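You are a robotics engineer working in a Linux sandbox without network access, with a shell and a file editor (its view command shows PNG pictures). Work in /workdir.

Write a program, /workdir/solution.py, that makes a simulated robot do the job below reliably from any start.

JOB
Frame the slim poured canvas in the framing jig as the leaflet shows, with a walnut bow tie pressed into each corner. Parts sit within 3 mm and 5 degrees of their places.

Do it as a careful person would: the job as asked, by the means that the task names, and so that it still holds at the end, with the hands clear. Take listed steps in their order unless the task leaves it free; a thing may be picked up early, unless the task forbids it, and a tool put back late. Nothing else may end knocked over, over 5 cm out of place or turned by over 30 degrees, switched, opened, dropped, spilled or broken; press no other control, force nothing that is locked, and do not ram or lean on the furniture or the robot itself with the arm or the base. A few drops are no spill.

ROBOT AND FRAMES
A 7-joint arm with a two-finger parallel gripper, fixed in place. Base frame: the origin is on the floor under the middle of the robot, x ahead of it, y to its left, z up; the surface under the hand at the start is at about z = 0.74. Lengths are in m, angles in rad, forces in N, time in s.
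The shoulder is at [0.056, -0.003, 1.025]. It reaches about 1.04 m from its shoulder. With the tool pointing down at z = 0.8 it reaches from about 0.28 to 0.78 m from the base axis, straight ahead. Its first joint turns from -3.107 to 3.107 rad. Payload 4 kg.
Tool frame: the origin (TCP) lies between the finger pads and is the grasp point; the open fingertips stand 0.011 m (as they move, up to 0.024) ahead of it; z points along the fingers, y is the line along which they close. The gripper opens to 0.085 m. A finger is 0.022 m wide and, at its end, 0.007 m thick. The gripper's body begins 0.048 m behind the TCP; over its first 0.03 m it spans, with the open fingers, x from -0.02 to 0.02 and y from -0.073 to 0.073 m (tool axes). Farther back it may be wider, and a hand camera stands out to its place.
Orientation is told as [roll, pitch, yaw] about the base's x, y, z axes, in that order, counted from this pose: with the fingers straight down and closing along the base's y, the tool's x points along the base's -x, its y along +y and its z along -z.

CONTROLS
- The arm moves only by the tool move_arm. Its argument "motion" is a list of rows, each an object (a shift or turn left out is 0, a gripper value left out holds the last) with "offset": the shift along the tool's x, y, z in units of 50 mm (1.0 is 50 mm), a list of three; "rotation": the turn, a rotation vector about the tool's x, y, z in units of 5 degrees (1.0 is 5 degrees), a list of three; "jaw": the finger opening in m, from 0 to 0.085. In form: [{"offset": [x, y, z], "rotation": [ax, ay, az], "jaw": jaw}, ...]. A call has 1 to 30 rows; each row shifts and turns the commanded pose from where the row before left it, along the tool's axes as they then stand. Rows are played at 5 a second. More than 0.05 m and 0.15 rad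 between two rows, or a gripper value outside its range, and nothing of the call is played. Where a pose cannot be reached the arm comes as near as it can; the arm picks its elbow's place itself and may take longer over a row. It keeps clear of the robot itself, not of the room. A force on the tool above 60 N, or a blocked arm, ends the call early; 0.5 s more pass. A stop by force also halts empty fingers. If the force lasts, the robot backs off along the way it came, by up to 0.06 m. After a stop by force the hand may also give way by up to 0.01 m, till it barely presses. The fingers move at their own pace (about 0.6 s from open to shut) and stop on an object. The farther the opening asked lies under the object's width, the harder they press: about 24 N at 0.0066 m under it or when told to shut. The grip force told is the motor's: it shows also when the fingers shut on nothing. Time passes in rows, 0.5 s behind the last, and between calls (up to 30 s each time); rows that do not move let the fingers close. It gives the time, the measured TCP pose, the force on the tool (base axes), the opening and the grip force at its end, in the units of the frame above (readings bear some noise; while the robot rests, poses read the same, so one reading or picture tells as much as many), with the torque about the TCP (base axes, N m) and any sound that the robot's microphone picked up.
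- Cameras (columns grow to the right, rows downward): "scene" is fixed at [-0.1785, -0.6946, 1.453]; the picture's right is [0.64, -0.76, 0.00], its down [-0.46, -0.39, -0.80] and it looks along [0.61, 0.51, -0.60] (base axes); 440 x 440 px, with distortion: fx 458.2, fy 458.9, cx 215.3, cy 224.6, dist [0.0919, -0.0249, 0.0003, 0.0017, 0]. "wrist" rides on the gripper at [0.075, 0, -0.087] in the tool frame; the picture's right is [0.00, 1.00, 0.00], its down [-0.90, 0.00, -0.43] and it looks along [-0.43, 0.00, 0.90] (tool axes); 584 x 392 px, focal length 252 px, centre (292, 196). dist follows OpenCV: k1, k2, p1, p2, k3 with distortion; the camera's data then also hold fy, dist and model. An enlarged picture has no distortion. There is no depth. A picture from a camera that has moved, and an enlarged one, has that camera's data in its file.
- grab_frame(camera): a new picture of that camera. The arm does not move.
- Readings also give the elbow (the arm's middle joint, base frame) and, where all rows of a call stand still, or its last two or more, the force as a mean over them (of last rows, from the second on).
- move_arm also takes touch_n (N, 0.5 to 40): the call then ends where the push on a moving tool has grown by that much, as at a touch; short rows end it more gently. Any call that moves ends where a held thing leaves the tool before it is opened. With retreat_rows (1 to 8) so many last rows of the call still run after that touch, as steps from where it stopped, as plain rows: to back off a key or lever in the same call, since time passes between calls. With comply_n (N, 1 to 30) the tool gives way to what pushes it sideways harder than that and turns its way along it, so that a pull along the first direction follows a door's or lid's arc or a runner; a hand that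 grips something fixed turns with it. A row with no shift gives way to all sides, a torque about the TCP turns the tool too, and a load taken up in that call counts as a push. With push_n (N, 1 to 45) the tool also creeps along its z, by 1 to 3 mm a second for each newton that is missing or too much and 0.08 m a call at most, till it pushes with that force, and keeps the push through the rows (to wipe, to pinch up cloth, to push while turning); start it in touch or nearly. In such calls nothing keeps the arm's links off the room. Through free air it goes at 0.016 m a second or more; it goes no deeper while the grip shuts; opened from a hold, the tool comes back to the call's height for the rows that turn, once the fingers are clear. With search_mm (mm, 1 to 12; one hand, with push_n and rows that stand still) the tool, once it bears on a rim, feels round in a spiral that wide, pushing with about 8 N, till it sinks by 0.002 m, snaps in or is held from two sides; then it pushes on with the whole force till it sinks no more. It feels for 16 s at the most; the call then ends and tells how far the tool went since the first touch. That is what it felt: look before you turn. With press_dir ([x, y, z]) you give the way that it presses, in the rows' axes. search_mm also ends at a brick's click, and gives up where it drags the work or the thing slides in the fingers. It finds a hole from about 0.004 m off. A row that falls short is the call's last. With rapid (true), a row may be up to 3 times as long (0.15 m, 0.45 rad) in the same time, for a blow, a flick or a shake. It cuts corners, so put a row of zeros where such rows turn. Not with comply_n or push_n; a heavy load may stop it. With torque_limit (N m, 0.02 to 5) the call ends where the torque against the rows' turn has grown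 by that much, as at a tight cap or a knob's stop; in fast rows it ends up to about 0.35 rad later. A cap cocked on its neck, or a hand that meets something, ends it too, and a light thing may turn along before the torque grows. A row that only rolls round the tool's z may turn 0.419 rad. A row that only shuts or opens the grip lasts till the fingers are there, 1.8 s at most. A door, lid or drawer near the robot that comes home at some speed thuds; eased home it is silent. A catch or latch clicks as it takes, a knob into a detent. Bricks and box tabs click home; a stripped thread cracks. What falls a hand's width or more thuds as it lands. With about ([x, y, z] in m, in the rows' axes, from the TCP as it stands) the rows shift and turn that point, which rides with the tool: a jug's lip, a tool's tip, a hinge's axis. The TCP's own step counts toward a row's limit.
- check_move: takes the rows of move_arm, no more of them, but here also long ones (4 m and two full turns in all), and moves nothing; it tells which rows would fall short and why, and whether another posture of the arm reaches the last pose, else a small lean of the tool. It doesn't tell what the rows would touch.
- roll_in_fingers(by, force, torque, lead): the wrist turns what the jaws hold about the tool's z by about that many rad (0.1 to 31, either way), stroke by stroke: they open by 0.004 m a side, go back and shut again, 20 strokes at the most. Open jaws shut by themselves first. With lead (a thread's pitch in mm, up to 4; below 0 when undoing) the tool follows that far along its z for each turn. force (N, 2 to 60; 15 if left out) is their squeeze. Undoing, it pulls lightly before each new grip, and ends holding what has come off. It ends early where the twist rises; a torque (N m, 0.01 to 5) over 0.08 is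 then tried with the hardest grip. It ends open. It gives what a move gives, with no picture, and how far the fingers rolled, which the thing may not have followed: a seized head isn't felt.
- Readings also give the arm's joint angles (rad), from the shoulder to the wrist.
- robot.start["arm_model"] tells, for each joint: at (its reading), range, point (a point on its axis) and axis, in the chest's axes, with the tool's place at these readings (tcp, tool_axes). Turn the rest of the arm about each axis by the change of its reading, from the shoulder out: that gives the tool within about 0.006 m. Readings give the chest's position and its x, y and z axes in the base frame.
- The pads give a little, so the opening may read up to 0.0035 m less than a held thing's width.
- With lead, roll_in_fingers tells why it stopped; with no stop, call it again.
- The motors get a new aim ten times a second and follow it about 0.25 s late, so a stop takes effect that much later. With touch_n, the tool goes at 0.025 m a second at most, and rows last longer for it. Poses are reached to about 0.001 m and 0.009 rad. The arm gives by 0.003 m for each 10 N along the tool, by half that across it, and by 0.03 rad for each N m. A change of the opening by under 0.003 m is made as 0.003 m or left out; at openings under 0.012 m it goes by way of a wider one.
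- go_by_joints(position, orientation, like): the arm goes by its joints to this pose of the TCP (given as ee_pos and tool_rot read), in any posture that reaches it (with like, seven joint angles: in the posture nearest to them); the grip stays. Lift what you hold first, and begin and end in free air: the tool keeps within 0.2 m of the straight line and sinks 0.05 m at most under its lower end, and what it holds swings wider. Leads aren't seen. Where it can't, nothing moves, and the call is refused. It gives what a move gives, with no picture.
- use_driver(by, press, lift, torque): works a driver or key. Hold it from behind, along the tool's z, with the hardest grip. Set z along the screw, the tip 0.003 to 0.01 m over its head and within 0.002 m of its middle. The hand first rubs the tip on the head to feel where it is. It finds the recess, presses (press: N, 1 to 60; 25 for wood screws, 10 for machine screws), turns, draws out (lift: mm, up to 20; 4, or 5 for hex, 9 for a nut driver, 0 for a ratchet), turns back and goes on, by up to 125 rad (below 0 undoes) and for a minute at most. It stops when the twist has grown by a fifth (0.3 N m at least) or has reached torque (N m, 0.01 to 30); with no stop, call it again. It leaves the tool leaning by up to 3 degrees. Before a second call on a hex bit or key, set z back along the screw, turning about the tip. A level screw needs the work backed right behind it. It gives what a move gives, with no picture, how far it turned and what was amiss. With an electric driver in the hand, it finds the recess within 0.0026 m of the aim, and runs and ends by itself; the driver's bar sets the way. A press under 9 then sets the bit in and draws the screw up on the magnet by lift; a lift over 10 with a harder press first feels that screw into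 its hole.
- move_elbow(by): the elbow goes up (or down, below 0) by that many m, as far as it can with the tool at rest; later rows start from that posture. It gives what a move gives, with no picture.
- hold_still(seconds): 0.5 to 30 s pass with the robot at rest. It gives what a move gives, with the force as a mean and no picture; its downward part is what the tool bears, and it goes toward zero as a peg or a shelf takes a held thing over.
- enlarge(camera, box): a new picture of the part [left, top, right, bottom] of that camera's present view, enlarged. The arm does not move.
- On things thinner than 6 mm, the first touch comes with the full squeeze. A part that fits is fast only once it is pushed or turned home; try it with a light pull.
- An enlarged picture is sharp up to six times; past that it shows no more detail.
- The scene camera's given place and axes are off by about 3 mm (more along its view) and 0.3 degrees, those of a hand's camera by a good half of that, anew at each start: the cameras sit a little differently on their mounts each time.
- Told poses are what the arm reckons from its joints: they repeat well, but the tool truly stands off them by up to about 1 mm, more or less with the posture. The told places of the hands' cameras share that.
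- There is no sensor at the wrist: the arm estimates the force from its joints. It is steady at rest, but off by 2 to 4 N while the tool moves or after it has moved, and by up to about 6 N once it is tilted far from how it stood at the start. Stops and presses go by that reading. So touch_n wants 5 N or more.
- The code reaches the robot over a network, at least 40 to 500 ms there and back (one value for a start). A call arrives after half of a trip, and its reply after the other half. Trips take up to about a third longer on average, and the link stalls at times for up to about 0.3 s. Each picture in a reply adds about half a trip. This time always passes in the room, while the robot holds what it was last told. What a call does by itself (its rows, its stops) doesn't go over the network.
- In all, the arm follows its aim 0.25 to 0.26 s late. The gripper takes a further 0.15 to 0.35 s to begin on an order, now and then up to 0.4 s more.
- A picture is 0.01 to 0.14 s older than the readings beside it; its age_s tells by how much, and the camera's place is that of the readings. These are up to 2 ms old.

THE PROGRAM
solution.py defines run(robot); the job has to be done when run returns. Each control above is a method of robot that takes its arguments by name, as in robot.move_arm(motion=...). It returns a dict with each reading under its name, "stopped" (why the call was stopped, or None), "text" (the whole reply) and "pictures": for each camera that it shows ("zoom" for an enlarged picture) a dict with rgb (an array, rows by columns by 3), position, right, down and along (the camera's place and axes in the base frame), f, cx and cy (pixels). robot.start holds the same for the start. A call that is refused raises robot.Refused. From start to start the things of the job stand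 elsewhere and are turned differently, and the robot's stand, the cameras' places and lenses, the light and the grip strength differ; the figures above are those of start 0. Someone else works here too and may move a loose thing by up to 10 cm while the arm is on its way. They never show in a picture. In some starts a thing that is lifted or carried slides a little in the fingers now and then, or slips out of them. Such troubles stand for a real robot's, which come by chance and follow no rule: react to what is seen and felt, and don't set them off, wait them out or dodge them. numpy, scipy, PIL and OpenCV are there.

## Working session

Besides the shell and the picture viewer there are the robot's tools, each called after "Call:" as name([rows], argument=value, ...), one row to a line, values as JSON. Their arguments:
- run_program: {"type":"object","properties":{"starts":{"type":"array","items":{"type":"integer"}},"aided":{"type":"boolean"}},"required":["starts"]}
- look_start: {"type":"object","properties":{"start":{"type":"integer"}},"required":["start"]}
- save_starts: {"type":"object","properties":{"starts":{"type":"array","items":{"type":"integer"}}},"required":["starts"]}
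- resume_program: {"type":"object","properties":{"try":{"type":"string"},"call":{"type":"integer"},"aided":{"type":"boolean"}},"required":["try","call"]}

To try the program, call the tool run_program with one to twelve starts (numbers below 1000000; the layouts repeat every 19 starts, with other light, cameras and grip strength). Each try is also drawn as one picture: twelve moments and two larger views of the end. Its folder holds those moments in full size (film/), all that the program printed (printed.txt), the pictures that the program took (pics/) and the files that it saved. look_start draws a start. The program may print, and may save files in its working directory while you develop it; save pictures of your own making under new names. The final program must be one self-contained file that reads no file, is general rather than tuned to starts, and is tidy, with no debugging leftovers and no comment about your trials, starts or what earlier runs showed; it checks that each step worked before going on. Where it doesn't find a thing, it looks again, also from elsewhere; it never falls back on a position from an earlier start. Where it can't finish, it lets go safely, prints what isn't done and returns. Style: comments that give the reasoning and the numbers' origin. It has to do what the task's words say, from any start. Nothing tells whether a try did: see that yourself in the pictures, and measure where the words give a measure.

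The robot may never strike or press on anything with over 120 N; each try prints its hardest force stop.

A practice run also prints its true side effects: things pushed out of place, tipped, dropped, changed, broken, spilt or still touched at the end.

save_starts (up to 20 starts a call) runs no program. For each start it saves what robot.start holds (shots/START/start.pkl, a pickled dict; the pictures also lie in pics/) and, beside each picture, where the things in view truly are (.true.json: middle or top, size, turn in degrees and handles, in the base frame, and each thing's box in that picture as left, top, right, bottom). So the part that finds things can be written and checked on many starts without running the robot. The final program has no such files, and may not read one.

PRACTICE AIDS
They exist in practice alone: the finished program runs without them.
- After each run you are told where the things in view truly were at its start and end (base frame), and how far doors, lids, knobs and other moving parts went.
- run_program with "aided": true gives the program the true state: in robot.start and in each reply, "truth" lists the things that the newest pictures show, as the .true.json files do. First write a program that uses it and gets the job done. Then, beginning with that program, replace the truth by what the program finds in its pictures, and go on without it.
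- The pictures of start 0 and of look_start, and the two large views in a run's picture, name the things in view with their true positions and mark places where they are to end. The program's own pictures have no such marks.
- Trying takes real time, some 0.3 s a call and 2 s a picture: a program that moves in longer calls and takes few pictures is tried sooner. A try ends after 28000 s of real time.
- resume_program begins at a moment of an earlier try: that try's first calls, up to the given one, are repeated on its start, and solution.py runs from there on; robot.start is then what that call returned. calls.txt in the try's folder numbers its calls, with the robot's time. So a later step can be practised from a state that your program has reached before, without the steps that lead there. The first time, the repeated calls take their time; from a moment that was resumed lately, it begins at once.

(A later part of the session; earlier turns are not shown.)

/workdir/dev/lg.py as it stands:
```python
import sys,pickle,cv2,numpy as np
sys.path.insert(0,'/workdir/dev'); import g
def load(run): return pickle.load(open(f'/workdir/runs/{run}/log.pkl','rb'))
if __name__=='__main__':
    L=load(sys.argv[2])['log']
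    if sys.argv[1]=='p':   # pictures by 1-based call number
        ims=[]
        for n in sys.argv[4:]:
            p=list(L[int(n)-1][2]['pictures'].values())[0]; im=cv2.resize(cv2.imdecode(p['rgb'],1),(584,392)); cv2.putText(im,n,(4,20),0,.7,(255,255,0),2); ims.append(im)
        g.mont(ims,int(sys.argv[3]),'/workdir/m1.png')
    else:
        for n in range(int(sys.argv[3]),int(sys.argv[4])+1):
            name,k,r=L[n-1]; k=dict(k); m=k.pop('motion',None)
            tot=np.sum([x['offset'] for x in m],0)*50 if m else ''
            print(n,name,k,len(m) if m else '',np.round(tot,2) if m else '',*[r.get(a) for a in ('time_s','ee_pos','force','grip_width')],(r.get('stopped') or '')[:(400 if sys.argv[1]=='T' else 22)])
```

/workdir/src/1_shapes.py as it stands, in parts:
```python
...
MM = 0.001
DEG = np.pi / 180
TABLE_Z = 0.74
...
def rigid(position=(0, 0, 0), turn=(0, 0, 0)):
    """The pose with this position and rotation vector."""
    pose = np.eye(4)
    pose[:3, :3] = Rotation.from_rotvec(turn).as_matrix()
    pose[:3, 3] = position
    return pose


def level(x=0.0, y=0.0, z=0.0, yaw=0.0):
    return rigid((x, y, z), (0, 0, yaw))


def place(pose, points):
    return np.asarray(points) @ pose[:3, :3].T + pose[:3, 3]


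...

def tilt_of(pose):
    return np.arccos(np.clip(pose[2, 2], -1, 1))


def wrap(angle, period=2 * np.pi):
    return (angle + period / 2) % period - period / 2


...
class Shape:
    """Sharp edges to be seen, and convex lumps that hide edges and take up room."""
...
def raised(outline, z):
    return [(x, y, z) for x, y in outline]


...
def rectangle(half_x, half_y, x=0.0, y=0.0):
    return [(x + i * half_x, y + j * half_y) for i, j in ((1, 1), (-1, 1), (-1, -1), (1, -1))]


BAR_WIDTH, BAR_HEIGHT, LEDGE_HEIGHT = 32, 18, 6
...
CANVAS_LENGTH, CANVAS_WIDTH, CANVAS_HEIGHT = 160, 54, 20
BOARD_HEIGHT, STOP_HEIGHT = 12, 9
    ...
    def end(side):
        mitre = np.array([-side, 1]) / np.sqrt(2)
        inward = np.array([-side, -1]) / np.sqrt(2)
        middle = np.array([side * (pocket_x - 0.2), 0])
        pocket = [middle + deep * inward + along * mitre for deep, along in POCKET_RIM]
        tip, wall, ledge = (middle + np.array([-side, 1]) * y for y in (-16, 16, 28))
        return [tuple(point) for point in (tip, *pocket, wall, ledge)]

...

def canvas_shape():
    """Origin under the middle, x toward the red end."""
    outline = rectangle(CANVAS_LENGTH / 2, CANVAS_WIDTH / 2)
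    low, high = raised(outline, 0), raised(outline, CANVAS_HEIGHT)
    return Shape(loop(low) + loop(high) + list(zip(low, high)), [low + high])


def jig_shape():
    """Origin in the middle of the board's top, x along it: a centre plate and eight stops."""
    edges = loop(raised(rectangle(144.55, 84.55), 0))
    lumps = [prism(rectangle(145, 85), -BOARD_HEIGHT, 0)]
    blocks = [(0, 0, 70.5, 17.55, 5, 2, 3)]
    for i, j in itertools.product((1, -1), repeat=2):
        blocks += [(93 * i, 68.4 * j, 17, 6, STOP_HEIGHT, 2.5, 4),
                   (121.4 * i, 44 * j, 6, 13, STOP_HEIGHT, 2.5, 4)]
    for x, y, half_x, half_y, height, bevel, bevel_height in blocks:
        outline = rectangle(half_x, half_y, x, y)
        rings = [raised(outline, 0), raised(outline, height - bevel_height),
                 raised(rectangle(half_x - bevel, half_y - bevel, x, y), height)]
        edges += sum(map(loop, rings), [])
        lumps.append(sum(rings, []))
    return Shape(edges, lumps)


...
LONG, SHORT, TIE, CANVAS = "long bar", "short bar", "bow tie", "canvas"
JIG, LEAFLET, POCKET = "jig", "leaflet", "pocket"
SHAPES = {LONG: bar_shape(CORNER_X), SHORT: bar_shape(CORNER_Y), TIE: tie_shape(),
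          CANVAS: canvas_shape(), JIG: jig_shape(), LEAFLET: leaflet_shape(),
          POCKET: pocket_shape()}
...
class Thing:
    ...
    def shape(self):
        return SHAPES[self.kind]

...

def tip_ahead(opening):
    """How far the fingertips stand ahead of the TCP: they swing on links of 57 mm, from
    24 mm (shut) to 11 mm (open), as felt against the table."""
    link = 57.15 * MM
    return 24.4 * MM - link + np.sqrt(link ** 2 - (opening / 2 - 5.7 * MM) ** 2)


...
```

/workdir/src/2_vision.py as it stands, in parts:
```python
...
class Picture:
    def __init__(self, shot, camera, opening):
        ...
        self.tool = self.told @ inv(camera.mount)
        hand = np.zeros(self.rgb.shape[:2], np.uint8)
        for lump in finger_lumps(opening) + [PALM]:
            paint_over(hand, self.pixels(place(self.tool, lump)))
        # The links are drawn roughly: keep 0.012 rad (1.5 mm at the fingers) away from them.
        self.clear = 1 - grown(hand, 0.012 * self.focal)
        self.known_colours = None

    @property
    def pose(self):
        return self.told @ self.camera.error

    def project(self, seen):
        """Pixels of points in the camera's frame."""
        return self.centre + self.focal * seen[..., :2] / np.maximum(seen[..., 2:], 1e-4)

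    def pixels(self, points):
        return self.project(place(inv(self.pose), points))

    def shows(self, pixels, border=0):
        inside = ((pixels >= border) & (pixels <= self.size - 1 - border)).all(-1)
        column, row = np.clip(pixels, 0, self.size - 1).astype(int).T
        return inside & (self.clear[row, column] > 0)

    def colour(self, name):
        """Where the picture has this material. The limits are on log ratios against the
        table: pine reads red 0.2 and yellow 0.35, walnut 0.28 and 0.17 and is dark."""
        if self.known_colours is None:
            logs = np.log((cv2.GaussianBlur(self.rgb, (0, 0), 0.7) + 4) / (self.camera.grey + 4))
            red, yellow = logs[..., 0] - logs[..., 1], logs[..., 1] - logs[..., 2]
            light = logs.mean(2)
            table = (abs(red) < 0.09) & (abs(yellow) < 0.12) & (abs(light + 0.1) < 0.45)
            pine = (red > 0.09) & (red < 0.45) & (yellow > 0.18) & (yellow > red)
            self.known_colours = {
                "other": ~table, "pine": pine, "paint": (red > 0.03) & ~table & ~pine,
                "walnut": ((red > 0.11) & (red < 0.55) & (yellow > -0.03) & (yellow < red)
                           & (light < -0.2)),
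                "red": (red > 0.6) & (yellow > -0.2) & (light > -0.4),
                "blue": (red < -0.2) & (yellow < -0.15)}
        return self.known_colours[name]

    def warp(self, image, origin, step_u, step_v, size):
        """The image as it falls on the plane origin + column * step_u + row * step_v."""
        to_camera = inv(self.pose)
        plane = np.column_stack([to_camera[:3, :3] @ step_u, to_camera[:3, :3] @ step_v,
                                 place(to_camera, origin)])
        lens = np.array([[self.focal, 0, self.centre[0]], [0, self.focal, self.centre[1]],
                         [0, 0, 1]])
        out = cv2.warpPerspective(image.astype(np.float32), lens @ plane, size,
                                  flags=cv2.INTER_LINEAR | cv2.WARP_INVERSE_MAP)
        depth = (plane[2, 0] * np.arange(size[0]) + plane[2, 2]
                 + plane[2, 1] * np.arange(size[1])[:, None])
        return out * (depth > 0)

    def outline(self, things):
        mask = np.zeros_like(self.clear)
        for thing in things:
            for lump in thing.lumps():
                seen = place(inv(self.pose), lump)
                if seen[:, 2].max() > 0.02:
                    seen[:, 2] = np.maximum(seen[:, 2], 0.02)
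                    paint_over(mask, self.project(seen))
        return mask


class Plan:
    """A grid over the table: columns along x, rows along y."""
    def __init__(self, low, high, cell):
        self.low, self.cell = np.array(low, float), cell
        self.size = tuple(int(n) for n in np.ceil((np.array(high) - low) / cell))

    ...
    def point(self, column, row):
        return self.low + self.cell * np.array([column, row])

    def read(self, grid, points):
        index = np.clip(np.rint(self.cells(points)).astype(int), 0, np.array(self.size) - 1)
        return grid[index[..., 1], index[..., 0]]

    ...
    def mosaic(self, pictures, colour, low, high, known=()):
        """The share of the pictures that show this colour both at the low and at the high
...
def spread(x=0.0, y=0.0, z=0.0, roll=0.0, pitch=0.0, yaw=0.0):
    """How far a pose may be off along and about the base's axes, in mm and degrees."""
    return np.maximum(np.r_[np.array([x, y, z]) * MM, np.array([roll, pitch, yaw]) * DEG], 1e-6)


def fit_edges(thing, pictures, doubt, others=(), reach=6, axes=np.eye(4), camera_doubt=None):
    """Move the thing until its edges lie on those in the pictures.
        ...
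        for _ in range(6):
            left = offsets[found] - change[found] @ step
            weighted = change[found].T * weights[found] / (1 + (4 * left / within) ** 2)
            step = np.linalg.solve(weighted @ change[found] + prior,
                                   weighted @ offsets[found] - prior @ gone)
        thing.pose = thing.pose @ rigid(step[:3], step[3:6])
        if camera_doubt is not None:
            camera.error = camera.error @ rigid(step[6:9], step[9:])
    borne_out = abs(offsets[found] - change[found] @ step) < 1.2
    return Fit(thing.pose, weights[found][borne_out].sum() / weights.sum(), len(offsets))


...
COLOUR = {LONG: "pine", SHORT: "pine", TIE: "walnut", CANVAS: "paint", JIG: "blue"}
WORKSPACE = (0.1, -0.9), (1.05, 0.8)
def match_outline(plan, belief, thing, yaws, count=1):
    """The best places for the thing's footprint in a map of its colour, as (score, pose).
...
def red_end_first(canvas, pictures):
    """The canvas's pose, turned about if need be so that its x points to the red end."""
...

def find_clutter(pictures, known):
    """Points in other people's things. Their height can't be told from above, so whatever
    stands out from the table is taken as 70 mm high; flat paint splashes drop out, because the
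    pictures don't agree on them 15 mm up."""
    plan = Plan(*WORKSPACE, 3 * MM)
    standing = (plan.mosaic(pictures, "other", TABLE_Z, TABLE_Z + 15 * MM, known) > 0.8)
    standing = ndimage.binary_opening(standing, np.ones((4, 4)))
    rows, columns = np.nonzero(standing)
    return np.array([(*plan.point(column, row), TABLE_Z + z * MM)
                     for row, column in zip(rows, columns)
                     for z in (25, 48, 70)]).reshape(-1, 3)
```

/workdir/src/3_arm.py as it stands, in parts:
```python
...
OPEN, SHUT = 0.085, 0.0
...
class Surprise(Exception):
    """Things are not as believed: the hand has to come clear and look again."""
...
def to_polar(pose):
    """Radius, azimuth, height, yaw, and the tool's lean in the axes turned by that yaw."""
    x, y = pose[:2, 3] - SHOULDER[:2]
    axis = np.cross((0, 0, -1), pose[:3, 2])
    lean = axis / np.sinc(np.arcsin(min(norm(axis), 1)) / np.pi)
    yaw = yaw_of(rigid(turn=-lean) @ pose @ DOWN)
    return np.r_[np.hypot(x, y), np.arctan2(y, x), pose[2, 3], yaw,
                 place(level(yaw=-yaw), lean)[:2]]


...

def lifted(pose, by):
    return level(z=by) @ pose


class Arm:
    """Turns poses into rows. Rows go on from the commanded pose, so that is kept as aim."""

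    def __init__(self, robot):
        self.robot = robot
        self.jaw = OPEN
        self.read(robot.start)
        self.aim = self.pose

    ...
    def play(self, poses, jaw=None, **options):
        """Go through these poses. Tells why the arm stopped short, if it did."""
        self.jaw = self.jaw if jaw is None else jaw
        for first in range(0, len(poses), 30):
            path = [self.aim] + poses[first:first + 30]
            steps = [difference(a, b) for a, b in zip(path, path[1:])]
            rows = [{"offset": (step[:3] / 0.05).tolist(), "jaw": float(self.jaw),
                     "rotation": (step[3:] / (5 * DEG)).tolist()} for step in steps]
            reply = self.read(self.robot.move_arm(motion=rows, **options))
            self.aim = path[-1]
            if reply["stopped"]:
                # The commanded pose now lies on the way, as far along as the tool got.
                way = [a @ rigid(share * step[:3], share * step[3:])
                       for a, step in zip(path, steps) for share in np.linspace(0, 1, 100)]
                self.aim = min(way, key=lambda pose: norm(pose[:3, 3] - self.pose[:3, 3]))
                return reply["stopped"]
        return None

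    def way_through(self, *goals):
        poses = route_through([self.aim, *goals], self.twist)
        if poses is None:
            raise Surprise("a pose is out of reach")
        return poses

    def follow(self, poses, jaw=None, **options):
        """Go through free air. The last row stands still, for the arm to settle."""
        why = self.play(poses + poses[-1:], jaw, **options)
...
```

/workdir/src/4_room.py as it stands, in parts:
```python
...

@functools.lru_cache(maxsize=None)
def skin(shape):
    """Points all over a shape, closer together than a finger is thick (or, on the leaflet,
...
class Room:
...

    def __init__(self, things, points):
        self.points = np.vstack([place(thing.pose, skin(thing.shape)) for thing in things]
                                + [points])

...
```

```bash
cd /workdir; cp -r src src_v1; python - <<'E'
import re
def edit(p,pairs):
    s=open(p).read()
    for a,b in pairs:
        assert s.count(a)==1,(p,a[:60],s.count(a)); s=s.replace(a,b)
    open(p,'w').write(s)
def between(p,a,b):
    s=open(p).read(); i=s.index(a); return s[i:s.index(b,i)] if b else s[i:]

p='src/1_shapes.py'
edit(p,[(between(p,'def canvas_shape','def jig_shape'),'''def canvas_shape():
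    """Origin under the middle, x toward the red end. Both faces have a chamfer of 1."""
    rings = [raised(rectangle(CANVAS_LENGTH / 2 - inset, CANVAS_WIDTH / 2 - inset), z)
             for inset, z in ((1, 0), (0, 1), (0, CANVAS_HEIGHT - 1), (1, CANVAS_HEIGHT))]
    return Shape(sum(map(loop, rings), []) + list(zip(rings[1], rings[2])), [sum(rings, [])])


'''),
(between(p,'    @property\n    def middle','def tip_ahead'),'''    @property
    def corners(self):
        return place(self.pose, self.shape.corners)

    @property
    def middle(self):
        corners = self.shape.corners
        return place(self.pose, (corners.min(0) + corners.max(0)) / 2)

    def lumps(self):
        return [place(self.pose, lump) for lump in self.shape.lumps]

    def turned(self, turn):
        """The thing turned about its middle by this rotation vector."""
        return Thing(self.kind, rigid(self.middle, turn) @ rigid(-self.middle) @ self.pose)

    def standing(self, z):
        """The thing shifted up or down until its lowest corner is at this height."""
        return Thing(self.kind, lifted(self.pose, z - self.corners[:, 2].min()))

    def misfit(self, pose):
        """How far its corners are from where they would be at this pose, at the most."""
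        return norm(self.corners - place(pose, self.shape.corners), axis=1).max()


def stances(kind):
    """The ways in which a part comes to rest. A tie may fall on its side or on its end."""
    turns = [(0, 0, 0), (np.pi / 2, 0, 0), (0, np.pi / 2, 0)][:3 if kind == TIE else 1]
    return [Thing(kind, np.eye(4)).turned(turn) for turn in turns]


@functools.lru_cache(maxsize=None)
def skin(shape):
    """Points all over a shape, closer together than a finger is thick (or, on the leaflet,
    than the margin that is kept from it)."""
    spacing = (8 if shape is SHAPES[LEAFLET] else 2.5) * MM
    points = []
    for lump in shape.lumps:
        for a, b, c in lump[ConvexHull(lump).simplices]:
            n = int(1.5 * max(norm(b - a), norm(c - a), norm(c - b)) / spacing) + 1
            i, j = np.triu_indices(n + 1)
            points.append(a + np.outer(i, b - a) / n + np.outer(n - j, c - a) / n)
    points = np.vstack(points)
    return points[np.unique(np.round(points / spacing), axis=0, return_index=True)[1]]


def surfaces(things):
    return np.vstack([place(thing.pose, skin(thing.shape)) for thing in things])


def rested(thing, others):
    """The thing, which stands about level, lowered on to the table and the others: it tilts
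    on to the plane over them that is lowest under its middle."""
    corners, middle = thing.corners, thing.middle
    rim = ConvexHull(corners[:, :2]).equations
    points = surfaces(others)
    points = points[(points[:, :2] @ rim[:, :2].T + rim[:, 2]).max(1) < -1 * MM]
    ground = raised(corners[:, :2], TABLE_Z) + [(*middle[:2], 0)]
    planes = ConvexHull(np.vstack([points, ground])).equations
    planes = planes[planes[:, 2] > 0.5]
    heights = -(planes[:, :2] @ middle[:2] + planes[:, 3]) / planes[:, 2]
    normal, offset = planes[heights.argmin(), :3], planes[heights.argmin(), 3]
    # A body rests on the face that looks down most nearly; here that is along one of its axes.
    axes = np.vstack([thing.pose[:3, :3].T, -thing.pose[:3, :3].T])
    thing = thing.turned(turn_between(axes[axes[:, 2].argmax()], normal))
    return Thing(thing.kind, lifted(thing.pose, -(thing.corners @ normal + offset).min() / normal[2]))


'''),
('def place(pose, points):','''def lifted(pose, by):
    return level(z=by) @ pose


def turn_between(a, b):
    """The rotation vector from one unit vector to another that is less than 90 degrees off."""
    axis = np.cross(a, b)
    return axis / np.sinc(np.arcsin(min(norm(axis), 1)) / np.pi)


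def place(pose, points):'''),
(between(p,'def tilt_of','def wrap'),'')])

p='src/2_vision.py'
edit(p,[('''    borne_out = abs(offsets[found] - change[found] @ step) < 1.2
''','''    # Where two edges run side by side, only one of them may show.
    borne_out = abs(offsets[found] - change[found] @ step) < np.where(weights[found] < 1, 2.4, 1.2)
'''),
(between(p,'def find_clutter',None),'''def guess_places(kind, pictures, known, plan):
    """Where a part that has fallen may lie, in any stance, as (score, part), the best first."""
    # The frame hides nothing that lies on it, but pine that is seen against it counts half.
    apart = [thing for thing in known if thing.kind not in (JIG, LONG, SHORT)]
    masks = [apart, [thing for thing in known if thing.kind != JIG]][:1 + (COLOUR[kind] == "pine")]
    yaws = np.arange(0, 180, 15) if kind == TIE else np.arange(0, 360, 4)
    guesses = []
    for foot in (0, BOARD_HEIGHT, BOARD_HEIGHT + LEDGE_HEIGHT, BOARD_HEIGHT + BAR_HEIGHT):
        z = TABLE_Z + foot * MM
        belief = sum(plan.mosaic(pictures, COLOUR[kind], z + 3 * MM, z + 11 * MM, mask)
                     for mask in masks) / len(masks)
        for stance in stances(kind):
            guesses += [(score, Thing(kind, pose)) for score, pose
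                        in match_outline(plan, belief, stance.standing(z), yaws * DEG, count=3)]
    return sorted(guesses, key=lambda guess: -guess[0])


def identify(rough, pictures, known):
    """The part that lies about here, in close pictures from several sides, or None."""
    kind = rough.kind
    radius = norm(rough.corners - rough.middle, axis=1).max() + 30 * MM
    plan = Plan(rough.middle[:2] - radius, rough.middle[:2] + radius, radius / 80)
    guesses = guess_places(kind, pictures, known, plan)
    fits = []
    for score, guess in guesses[:12 if kind == TIE else 5]:
        if score > max(0.2, guesses[0][0] - 0.3):
            for yaw in (0, np.pi / 2 if kind == TIE else np.pi):
                start = rested(guess.turned((0, 0, yaw)), known)
                fits.append(fit_edges(start, pictures, spread(4, 4, 4, 8, 8, 8), known, reach=11))
    # A fit that has run on to a known part is no new one.
    fits = [fit for fit in fits if fit.support > 0.5 and all(
        norm(Thing(kind, fit.pose).middle - thing.middle) > 10 * MM
        for thing in known if thing.kind == kind)]
    if not fits:
        return None
    part = Thing(kind, max(fits, key=lambda fit: fit.support).pose)
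    # What lies flat on something has a height that is known better than it is seen.
    flat = rested(part, known)
    if part.misfit(flat.pose) < 2 * MM:
        part.pose = fit_edges(flat, pictures, spread(1, 1, yaw=1), known, reach=4).pose
    if kind == CANVAS:
        part.pose = red_end_first(part, pictures)
    return part


def find_clutter(pictures, known):
    """Points in other people's things: the room that stands out from the table in all pictures,
    from the table up. So wide things come out too high, and flat paint splashes drop out."""
    plan = Plan(*WORKSPACE, 3 * MM)
    standing, points = True, []
    for z in TABLE_Z + np.arange(0, 81, 10) * MM:
        standing &= plan.mosaic(pictures, "other", z, z, known) > 0.8
        rows, columns = np.nonzero(ndimage.binary_opening(standing, np.ones((3, 3))))
        if z > TABLE_Z + 15 * MM:
            points += [(*plan.point(column, row), z) for row, column in zip(rows, columns)]
    return np.array(points).reshape(-1, 3)
''')])

p='src/3_arm.py'
edit(p,[('''    axis = np.cross((0, 0, -1), pose[:3, 2])
    lean = axis / np.sinc(np.arcsin(min(norm(axis), 1)) / np.pi)
''','''    lean = turn_between((0, 0, -1), pose[:3, 2])
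'''),
('''def lifted(pose, by):
    return level(z=by) @ pose


''',''),
('''        self.jaw = OPEN
        self.read''','''        self.jaw = OPEN
        self.load = 0.0     # the width of what the fingers should be holding
        self.read'''),
(between('src/3_arm.py','            if reply["stopped"]:','    def way_through'),'''            if reply["stopped"]:
                # The commanded pose now lies on the way, as far along as the tool got.
                way = [a @ rigid(share * step[:3], share * step[3:])
                       for a, step in zip(path, steps) for share in np.linspace(0, 1, 100)]
                self.aim = min(way, key=lambda pose: norm(pose[:3, 3] - self.pose[:3, 3]))
                if "now the measured one" in reply["stopped"]:
                    self.aim = self.pose
            # The pads give by 3.5 mm at the most.
            if self.opening < self.load - 3.5 * MM:
                self.load = 0.0
                raise Surprise("a part has slipped from the fingers")
            if reply["stopped"]:
                return reply["stopped"]
        return None

''')])

p='src/4_room.py'
edit(p,[(between(p,'@functools.lru_cache(maxsize=None)\ndef skin','@functools.lru_cache(maxsize=None)\ndef hand_shape'),''),
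(between(p,'    def __init__(self, things, points)','    def gap'),'''    def __init__(self, things, points=np.zeros((0, 3))):
        self.points = np.vstack([surfaces(things), points]) if things else points

''')])
E
grep -n "stopped in row" runs/015_start4/calls.txt | head -3; python dev/lg.py T 015_start4 107 107;python dev/lg.py T 015_start4 197 197; cat runs/015_start*/notes.txt | grep -c "" 
```

```text
107 move_arm {'touch_n': 6} 2 [ 2.8  -0.09 53.93] 206.2 [0.6349, -0.2305, 0.7738] [-2.3, -0.1, 0.5] 0.0319 stopped in row 2: the force on the tool changed by as much as was asked; the commanded pose now lies on the row's line, as far along as the tool got
197 move_arm {} 17 [   2.9  -348.93   -2.81] 364.1 [0.6353, -0.1532, 0.8238] [-0.8, 0.8, -1.0] 0.0 stopped in row 8: the held thing left the tool; the commanded pose is now the measured one
550
```

```bash
cd /workdir && wc -l src/*.py && cat src/1_shapes.py
```

```text
  306 src/1_shapes.py
  465 src/2_vision.py
  158 src/3_arm.py
  124 src/4_room.py
  433 src/5_job.py
 1486 total
"""Frame the slim poured canvas in the framing jig.

The leaflet's order is: two long bars, two short bars, four bow ties, the canvas.
Every part is found with the wrist camera by fitting its edges, and is measured again
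in the fingers, in the same picture as its place, because the fits (0.4 mm for a bar,
0.2 mm for a tie) are finer than the arm's and the camera's told poses.
"""
import functools
import itertools
from dataclasses import dataclass

import cv2
import numpy as np
from numpy.linalg import inv, norm
from scipy import ndimage
from scipy.spatial import ConvexHull, cKDTree
from scipy.spatial.transform import Rotation

MM = 0.001
DEG = np.pi / 180
TABLE_Z = 0.74


# ---------------------------------------------------------------------------------------
# Poses (4 x 4 matrices)
# ---------------------------------------------------------------------------------------

def rigid(position=(0, 0, 0), turn=(0, 0, 0)):
    """The pose with this position and rotation vector."""
    pose = np.eye(4)
    pose[:3, :3] = Rotation.from_rotvec(turn).as_matrix()
    pose[:3, 3] = position
    return pose


def level(x=0.0, y=0.0, z=0.0, yaw=0.0):
    return rigid((x, y, z), (0, 0, yaw))


def lifted(pose, by):
    return level(z=by) @ pose


def turn_between(a, b):
    """The rotation vector from one unit vector to another that is less than 90 degrees off."""
    axis = np.cross(a, b)
    return axis / np.sinc(np.arcsin(min(norm(axis), 1)) / np.pi)


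def place(pose, points):
    return np.asarray(points) @ pose[:3, :3].T + pose[:3, 3]


def difference(pose, other):
    """Shift and rotation vector that lead from pose to other, in the axes of pose."""
    step = inv(pose) @ other
    return np.r_[step[:3, 3], Rotation.from_matrix(step[:3, :3]).as_rotvec()]


def yaw_of(pose):
    return np.arctan2(pose[1, 0], pose[0, 0])


def wrap(angle, period=2 * np.pi):
    return (angle + period / 2) % period - period / 2


# ---------------------------------------------------------------------------------------
# Shapes. Outer sizes are those of the kit; the details were measured by fitting these
# same models to enlarged pictures from several sides. All are given in mm.
# ---------------------------------------------------------------------------------------

class Shape:
    """Sharp edges to be seen, and convex lumps that hide edges and take up room."""

    def __init__(self, edges, lumps):
        self.edges = np.array(edges, float).reshape(-1, 2, 3) * MM
        self.lumps = [np.array(lump, float) * MM for lump in lumps]
        self.faces = [np.unique(ConvexHull(lump).equations.round(7), axis=0)
                      for lump in self.lumps]
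        self.corners = np.vstack(self.lumps)


def raised(outline, z):
    return [(x, y, z) for x, y in outline]


def loop(points):
    return list(zip(points, points[1:] + points[:1]))


def prism(outline, low, high):
    return raised(outline, low) + raised(outline, high)


def rectangle(half_x, half_y, x=0.0, y=0.0):
    return [(x + i * half_x, y + j * half_y) for i, j in ((1, 1), (-1, 1), (-1, -1), (1, -1))]


BAR_WIDTH, BAR_HEIGHT, LEDGE_HEIGHT = 32, 18, 6
POCKET_DEPTH = 12
# Half a pocket's rim, as (into the bar, along the mitre).
POCKET_RIM = [(0, -3.4), (10.3, -6.28), (10.3, 6.28), (0, 3.4)]
TIE_LENGTH, TIE_WIDTH, TIE_HEIGHT = 20, 12, 14
CANVAS_LENGTH, CANVAS_WIDTH, CANVAS_HEIGHT = 160, 54, 20
BOARD_HEIGHT, STOP_HEIGHT = 12, 9
# The pockets' middles in the finished frame (230 x 124 mm), half a bar's width inside it.
CORNER_X, CORNER_Y = 99, 46


def bar_shape(pocket_x):
    """Origin under the middle of the top; x along the bar, y toward its ledge."""
    def end(side):
        mitre = np.array([-side, 1]) / np.sqrt(2)
        inward = np.array([-side, -1]) / np.sqrt(2)
        middle = np.array([side * (pocket_x - 0.2), 0])
        pocket = [middle + deep * inward + along * mitre for deep, along in POCKET_RIM]
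        tip, wall, ledge = (middle + np.array([-side, 1]) * y for y in (-16, 16, 28))
        return [tuple(point) for point in (tip, *pocket, wall, ledge)]

    a, b = end(1), end(-1)
    top, floor = BAR_HEIGHT, BAR_HEIGHT - POCKET_DEPTH
    foot = [a[0], a[6], b[6], b[0]]
    edges = loop(raised(a[:6] + b[5::-1], top)) + loop(raised(foot, 0))
    edges += loop(raised([a[5], a[6], b[6], b[5]], LEDGE_HEIGHT))
    lumps = [prism(foot, 0, floor), prism([a[5], a[6], b[6], b[5]], 0, LEDGE_HEIGHT)]
    lumps += [prism([a[i], a[j], b[j], b[i]], 0, top) for i, j in ((0, 2), (2, 3), (3, 5))]
    for e in (a, b):
        edges += [prism([e[0]], 0, top), prism([e[5]], LEDGE_HEIGHT, top)]
        lumps += [prism(e[:3], 0, top), prism(e[3:6], 0, top)]
    return Shape(edges, lumps)


def pocket_shape():
    """One bar's half of a pocket, in the frame of the tie that sits in it."""
    return Shape(loop(raised(POCKET_RIM, POCKET_DEPTH))[:3], [prism(POCKET_RIM, 0, POCKET_DEPTH)])


def tie_shape():
    """Origin under the middle, x along it. Both faces have a chamfer 0.5 wide and 1 high."""
    def ring(inset, z):
        x, end, neck = TIE_LENGTH / 2 - inset, TIE_WIDTH / 2 - inset, 3.2 - inset
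        return raised([(x, end), (0, neck), (-x, end), (-x, -end), (0, -neck), (x, -end)], z)

    rings = [ring(0.5, 0), ring(0, 1), ring(0, TIE_HEIGHT - 1), ring(0.5, TIE_HEIGHT)]
    points = np.vstack(rings)
    edges = sum(map(loop, rings), []) + list(zip(rings[1], rings[2]))
    return Shape(edges, [points[points[:, 0] >= 0], points[points[:, 0] <= 0]])


def canvas_shape():
    """Origin under the middle, x toward the red end. Both faces have a chamfer of 1."""
    rings = [raised(rectangle(CANVAS_LENGTH / 2 - inset, CANVAS_WIDTH / 2 - inset), z)
             for inset, z in ((1, 0), (0, 1), (0, CANVAS_HEIGHT - 1), (1, CANVAS_HEIGHT))]
    return Shape(sum(map(loop, rings), []) + list(zip(rings[1], rings[2])), [sum(rings, [])])


def jig_shape():
    """Origin in the middle of the board's top, x along it: a centre plate and eight stops."""
    edges = loop(raised(rectangle(144.55, 84.55), 0))
    lumps = [prism(rectangle(145, 85), -BOARD_HEIGHT, 0)]
    blocks = [(0, 0, 70.5, 17.55, 5, 2, 3)]
    for i, j in itertools.product((1, -1), repeat=2):
        blocks += [(93 * i, 68.4 * j, 17, 6, STOP_HEIGHT, 2.5, 4),
                   (121.4 * i, 44 * j, 6, 13, STOP_HEIGHT, 2.5, 4)]
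    for x, y, half_x, half_y, height, bevel, bevel_height in blocks:
        outline = rectangle(half_x, half_y, x, y)
        rings = [raised(outline, 0), raised(outline, height - bevel_height),
                 raised(rectangle(half_x - bevel, half_y - bevel, x, y), height)]
        edges += sum(map(loop, rings), [])
        lumps.append(sum(rings, []))
    return Shape(edges, lumps)


LEAFLET_LEAN = 28 * DEG
# The card's outline and its three dark drawings, as (leftward, up the card).
LEAFLET_CARD = rectangle(210, 151, 0, 151)
LEAFLET_DRAWINGS = [rectangle(69, 41, -131, 68),
                    [(62, 115), (-50, 81), (-18, 32), (92, 69)],
                    [(173, 233), (102, 210), (122, 179), (193, 203)]]


def on_leaflet(outline):
    return [(up * np.sin(LEAFLET_LEAN), left, up * np.cos(LEAFLET_LEAN)) for left, up in outline]


def leaflet_shape():
    """Origin in the middle of its foot, x away from the reader; solid down to the table."""
    card = on_leaflet(LEAFLET_CARD)
    edges = sum((loop(on_leaflet(outline)) for outline in [LEAFLET_CARD] + LEAFLET_DRAWINGS), [])
    return Shape(edges, [card + [(x + 20, y, 0) for x, y, _ in card]])


LONG, SHORT, TIE, CANVAS = "long bar", "short bar", "bow tie", "canvas"
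JIG, LEAFLET, POCKET = "jig", "leaflet", "pocket"
SHAPES = {LONG: bar_shape(CORNER_X), SHORT: bar_shape(CORNER_Y), TIE: tie_shape(),
          CANVAS: canvas_shape(), JIG: jig_shape(), LEAFLET: leaflet_shape(),
          POCKET: pocket_shape()}
KIT = {LONG: 2, SHORT: 2, TIE: 4, CANVAS: 1}


@dataclass(eq=False)
class Thing:
    kind: str
    pose: np.ndarray

    @property
    def shape(self):
        return SHAPES[self.kind]

    @property
    def corners(self):
        return place(self.pose, self.shape.corners)

    @property
    def middle(self):
        corners = self.shape.corners
        return place(self.pose, (corners.min(0) + corners.max(0)) / 2)

    def lumps(self):
        return [place(self.pose, lump) for lump in self.shape.lumps]

    def turned(self, turn):
        """The thing turned about its middle by this rotation vector."""
        return Thing(self.kind, rigid(self.middle, turn) @ rigid(-self.middle) @ self.pose)

    def standing(self, z):
        """The thing shifted up or down until its lowest corner is at this height."""
        return Thing(self.kind, lifted(self.pose, z - self.corners[:, 2].min()))

    def misfit(self, pose):
        """How far its corners are from where they would be at this pose, at the most."""
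        return norm(self.corners - place(pose, self.shape.corners), axis=1).max()


def stances(kind):
    """The ways in which a part comes to rest. A tie may fall on its side or on its end."""
    turns = [(0, 0, 0), (np.pi / 2, 0, 0), (0, np.pi / 2, 0)][:3 if kind == TIE else 1]
    return [Thing(kind, np.eye(4)).turned(turn) for turn in turns]


@functools.lru_cache(maxsize=None)
def skin(shape):
    """Points all over a shape, closer together than a finger is thick (or, on the leaflet,
    than the margin that is kept from it)."""
    spacing = (8 if shape is SHAPES[LEAFLET] else 2.5) * MM
    points = []
    for lump in shape.lumps:
        for a, b, c in lump[ConvexHull(lump).simplices]:
            n = int(1.5 * max(norm(b - a), norm(c - a), norm(c - b)) / spacing) + 1
            i, j = np.triu_indices(n + 1)
            points.append(a + np.outer(i, b - a) / n + np.outer(n - j, c - a) / n)
    points = np.vstack(points)
    return points[np.unique(np.round(points / spacing), axis=0, return_index=True)[1]]


def surfaces(things):
    return np.vstack([place(thing.pose, skin(thing.shape)) for thing in things])


def rested(thing, others):
    """The thing, which stands about level, lowered on to the table and the others: it tilts
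    on to the plane over them that is lowest under its middle."""
    corners, middle = thing.corners, thing.middle
    rim = ConvexHull(corners[:, :2]).equations
    points = surfaces(others)
    points = points[(points[:, :2] @ rim[:, :2].T + rim[:, 2]).max(1) < -1 * MM]
    ground = raised(corners[:, :2], TABLE_Z) + [(*middle[:2], 0)]
    planes = ConvexHull(np.vstack([points, ground])).equations
    planes = planes[planes[:, 2] > 0.5]
    heights = -(planes[:, :2] @ middle[:2] + planes[:, 3]) / planes[:, 2]
    normal, offset = planes[heights.argmin(), :3], planes[heights.argmin(), 3]
    # A body rests on the face that looks down most nearly; here that is along one of its axes.
    axes = np.vstack([thing.pose[:3, :3].T, -thing.pose[:3, :3].T])
    thing = thing.turned(turn_between(axes[axes[:, 2].argmax()], normal))
    return Thing(thing.kind, lifted(thing.pose, -(thing.corners @ normal + offset).min() / normal[2]))


def tip_ahead(opening):
    """How far the fingertips stand ahead of the TCP: they swing on links of 57 mm, from
    24 mm (shut) to 11 mm (open), as felt against the table."""
    link = 57.15 * MM
    return 24.4 * MM - link + np.sqrt(link ** 2 - (opening / 2 - 5.7 * MM) ** 2)


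def finger_lumps(opening):
    """Pads, their backings and the links, in the tool frame."""
    y, tip = opening / MM / 2, tip_ahead(opening) / MM
    one_side = [
        [(11, y, tip), (11, y + 7.5, tip), (11, y, tip - 38), (11, y + 7.5, tip - 38)],
        [(8, y + 7, tip - 4), (8, y + 13, tip - 4), (9, y + 7, tip - 40), (9, y + 22, tip - 40)],
        [(20, y, tip - 38), (20, y + 30, tip - 40), (20, 58 + 0.36 * y, -52),
         (20, 58 + 0.36 * y, -90), (20, 4, -72), (20, 4, -90)]]
    return [np.array([(i * a, side * b, c) for a, b, c in lump for i in (1, -1)]) * MM
            for lump in one_side for side in (1, -1)]


PALM = np.array(prism(rectangle(20, 30), -90, -48)) * MM
# Behind the palm: the wrist, the camera, a box opposite to it and the arm's own camera head.
WRIST_LUMPS = [np.array(lump) * MM for lump in (
    prism([(47 * np.cos(a), 47 * np.sin(a)) for a in np.arange(12) * 30 * DEG], -350, -72),
    prism(rectangle(36, 18, 66), -125, -78),
    prism(rectangle(16, 22, -48), -130, -78),
    prism(rectangle(22, 47, 52), -175, -132))]
```

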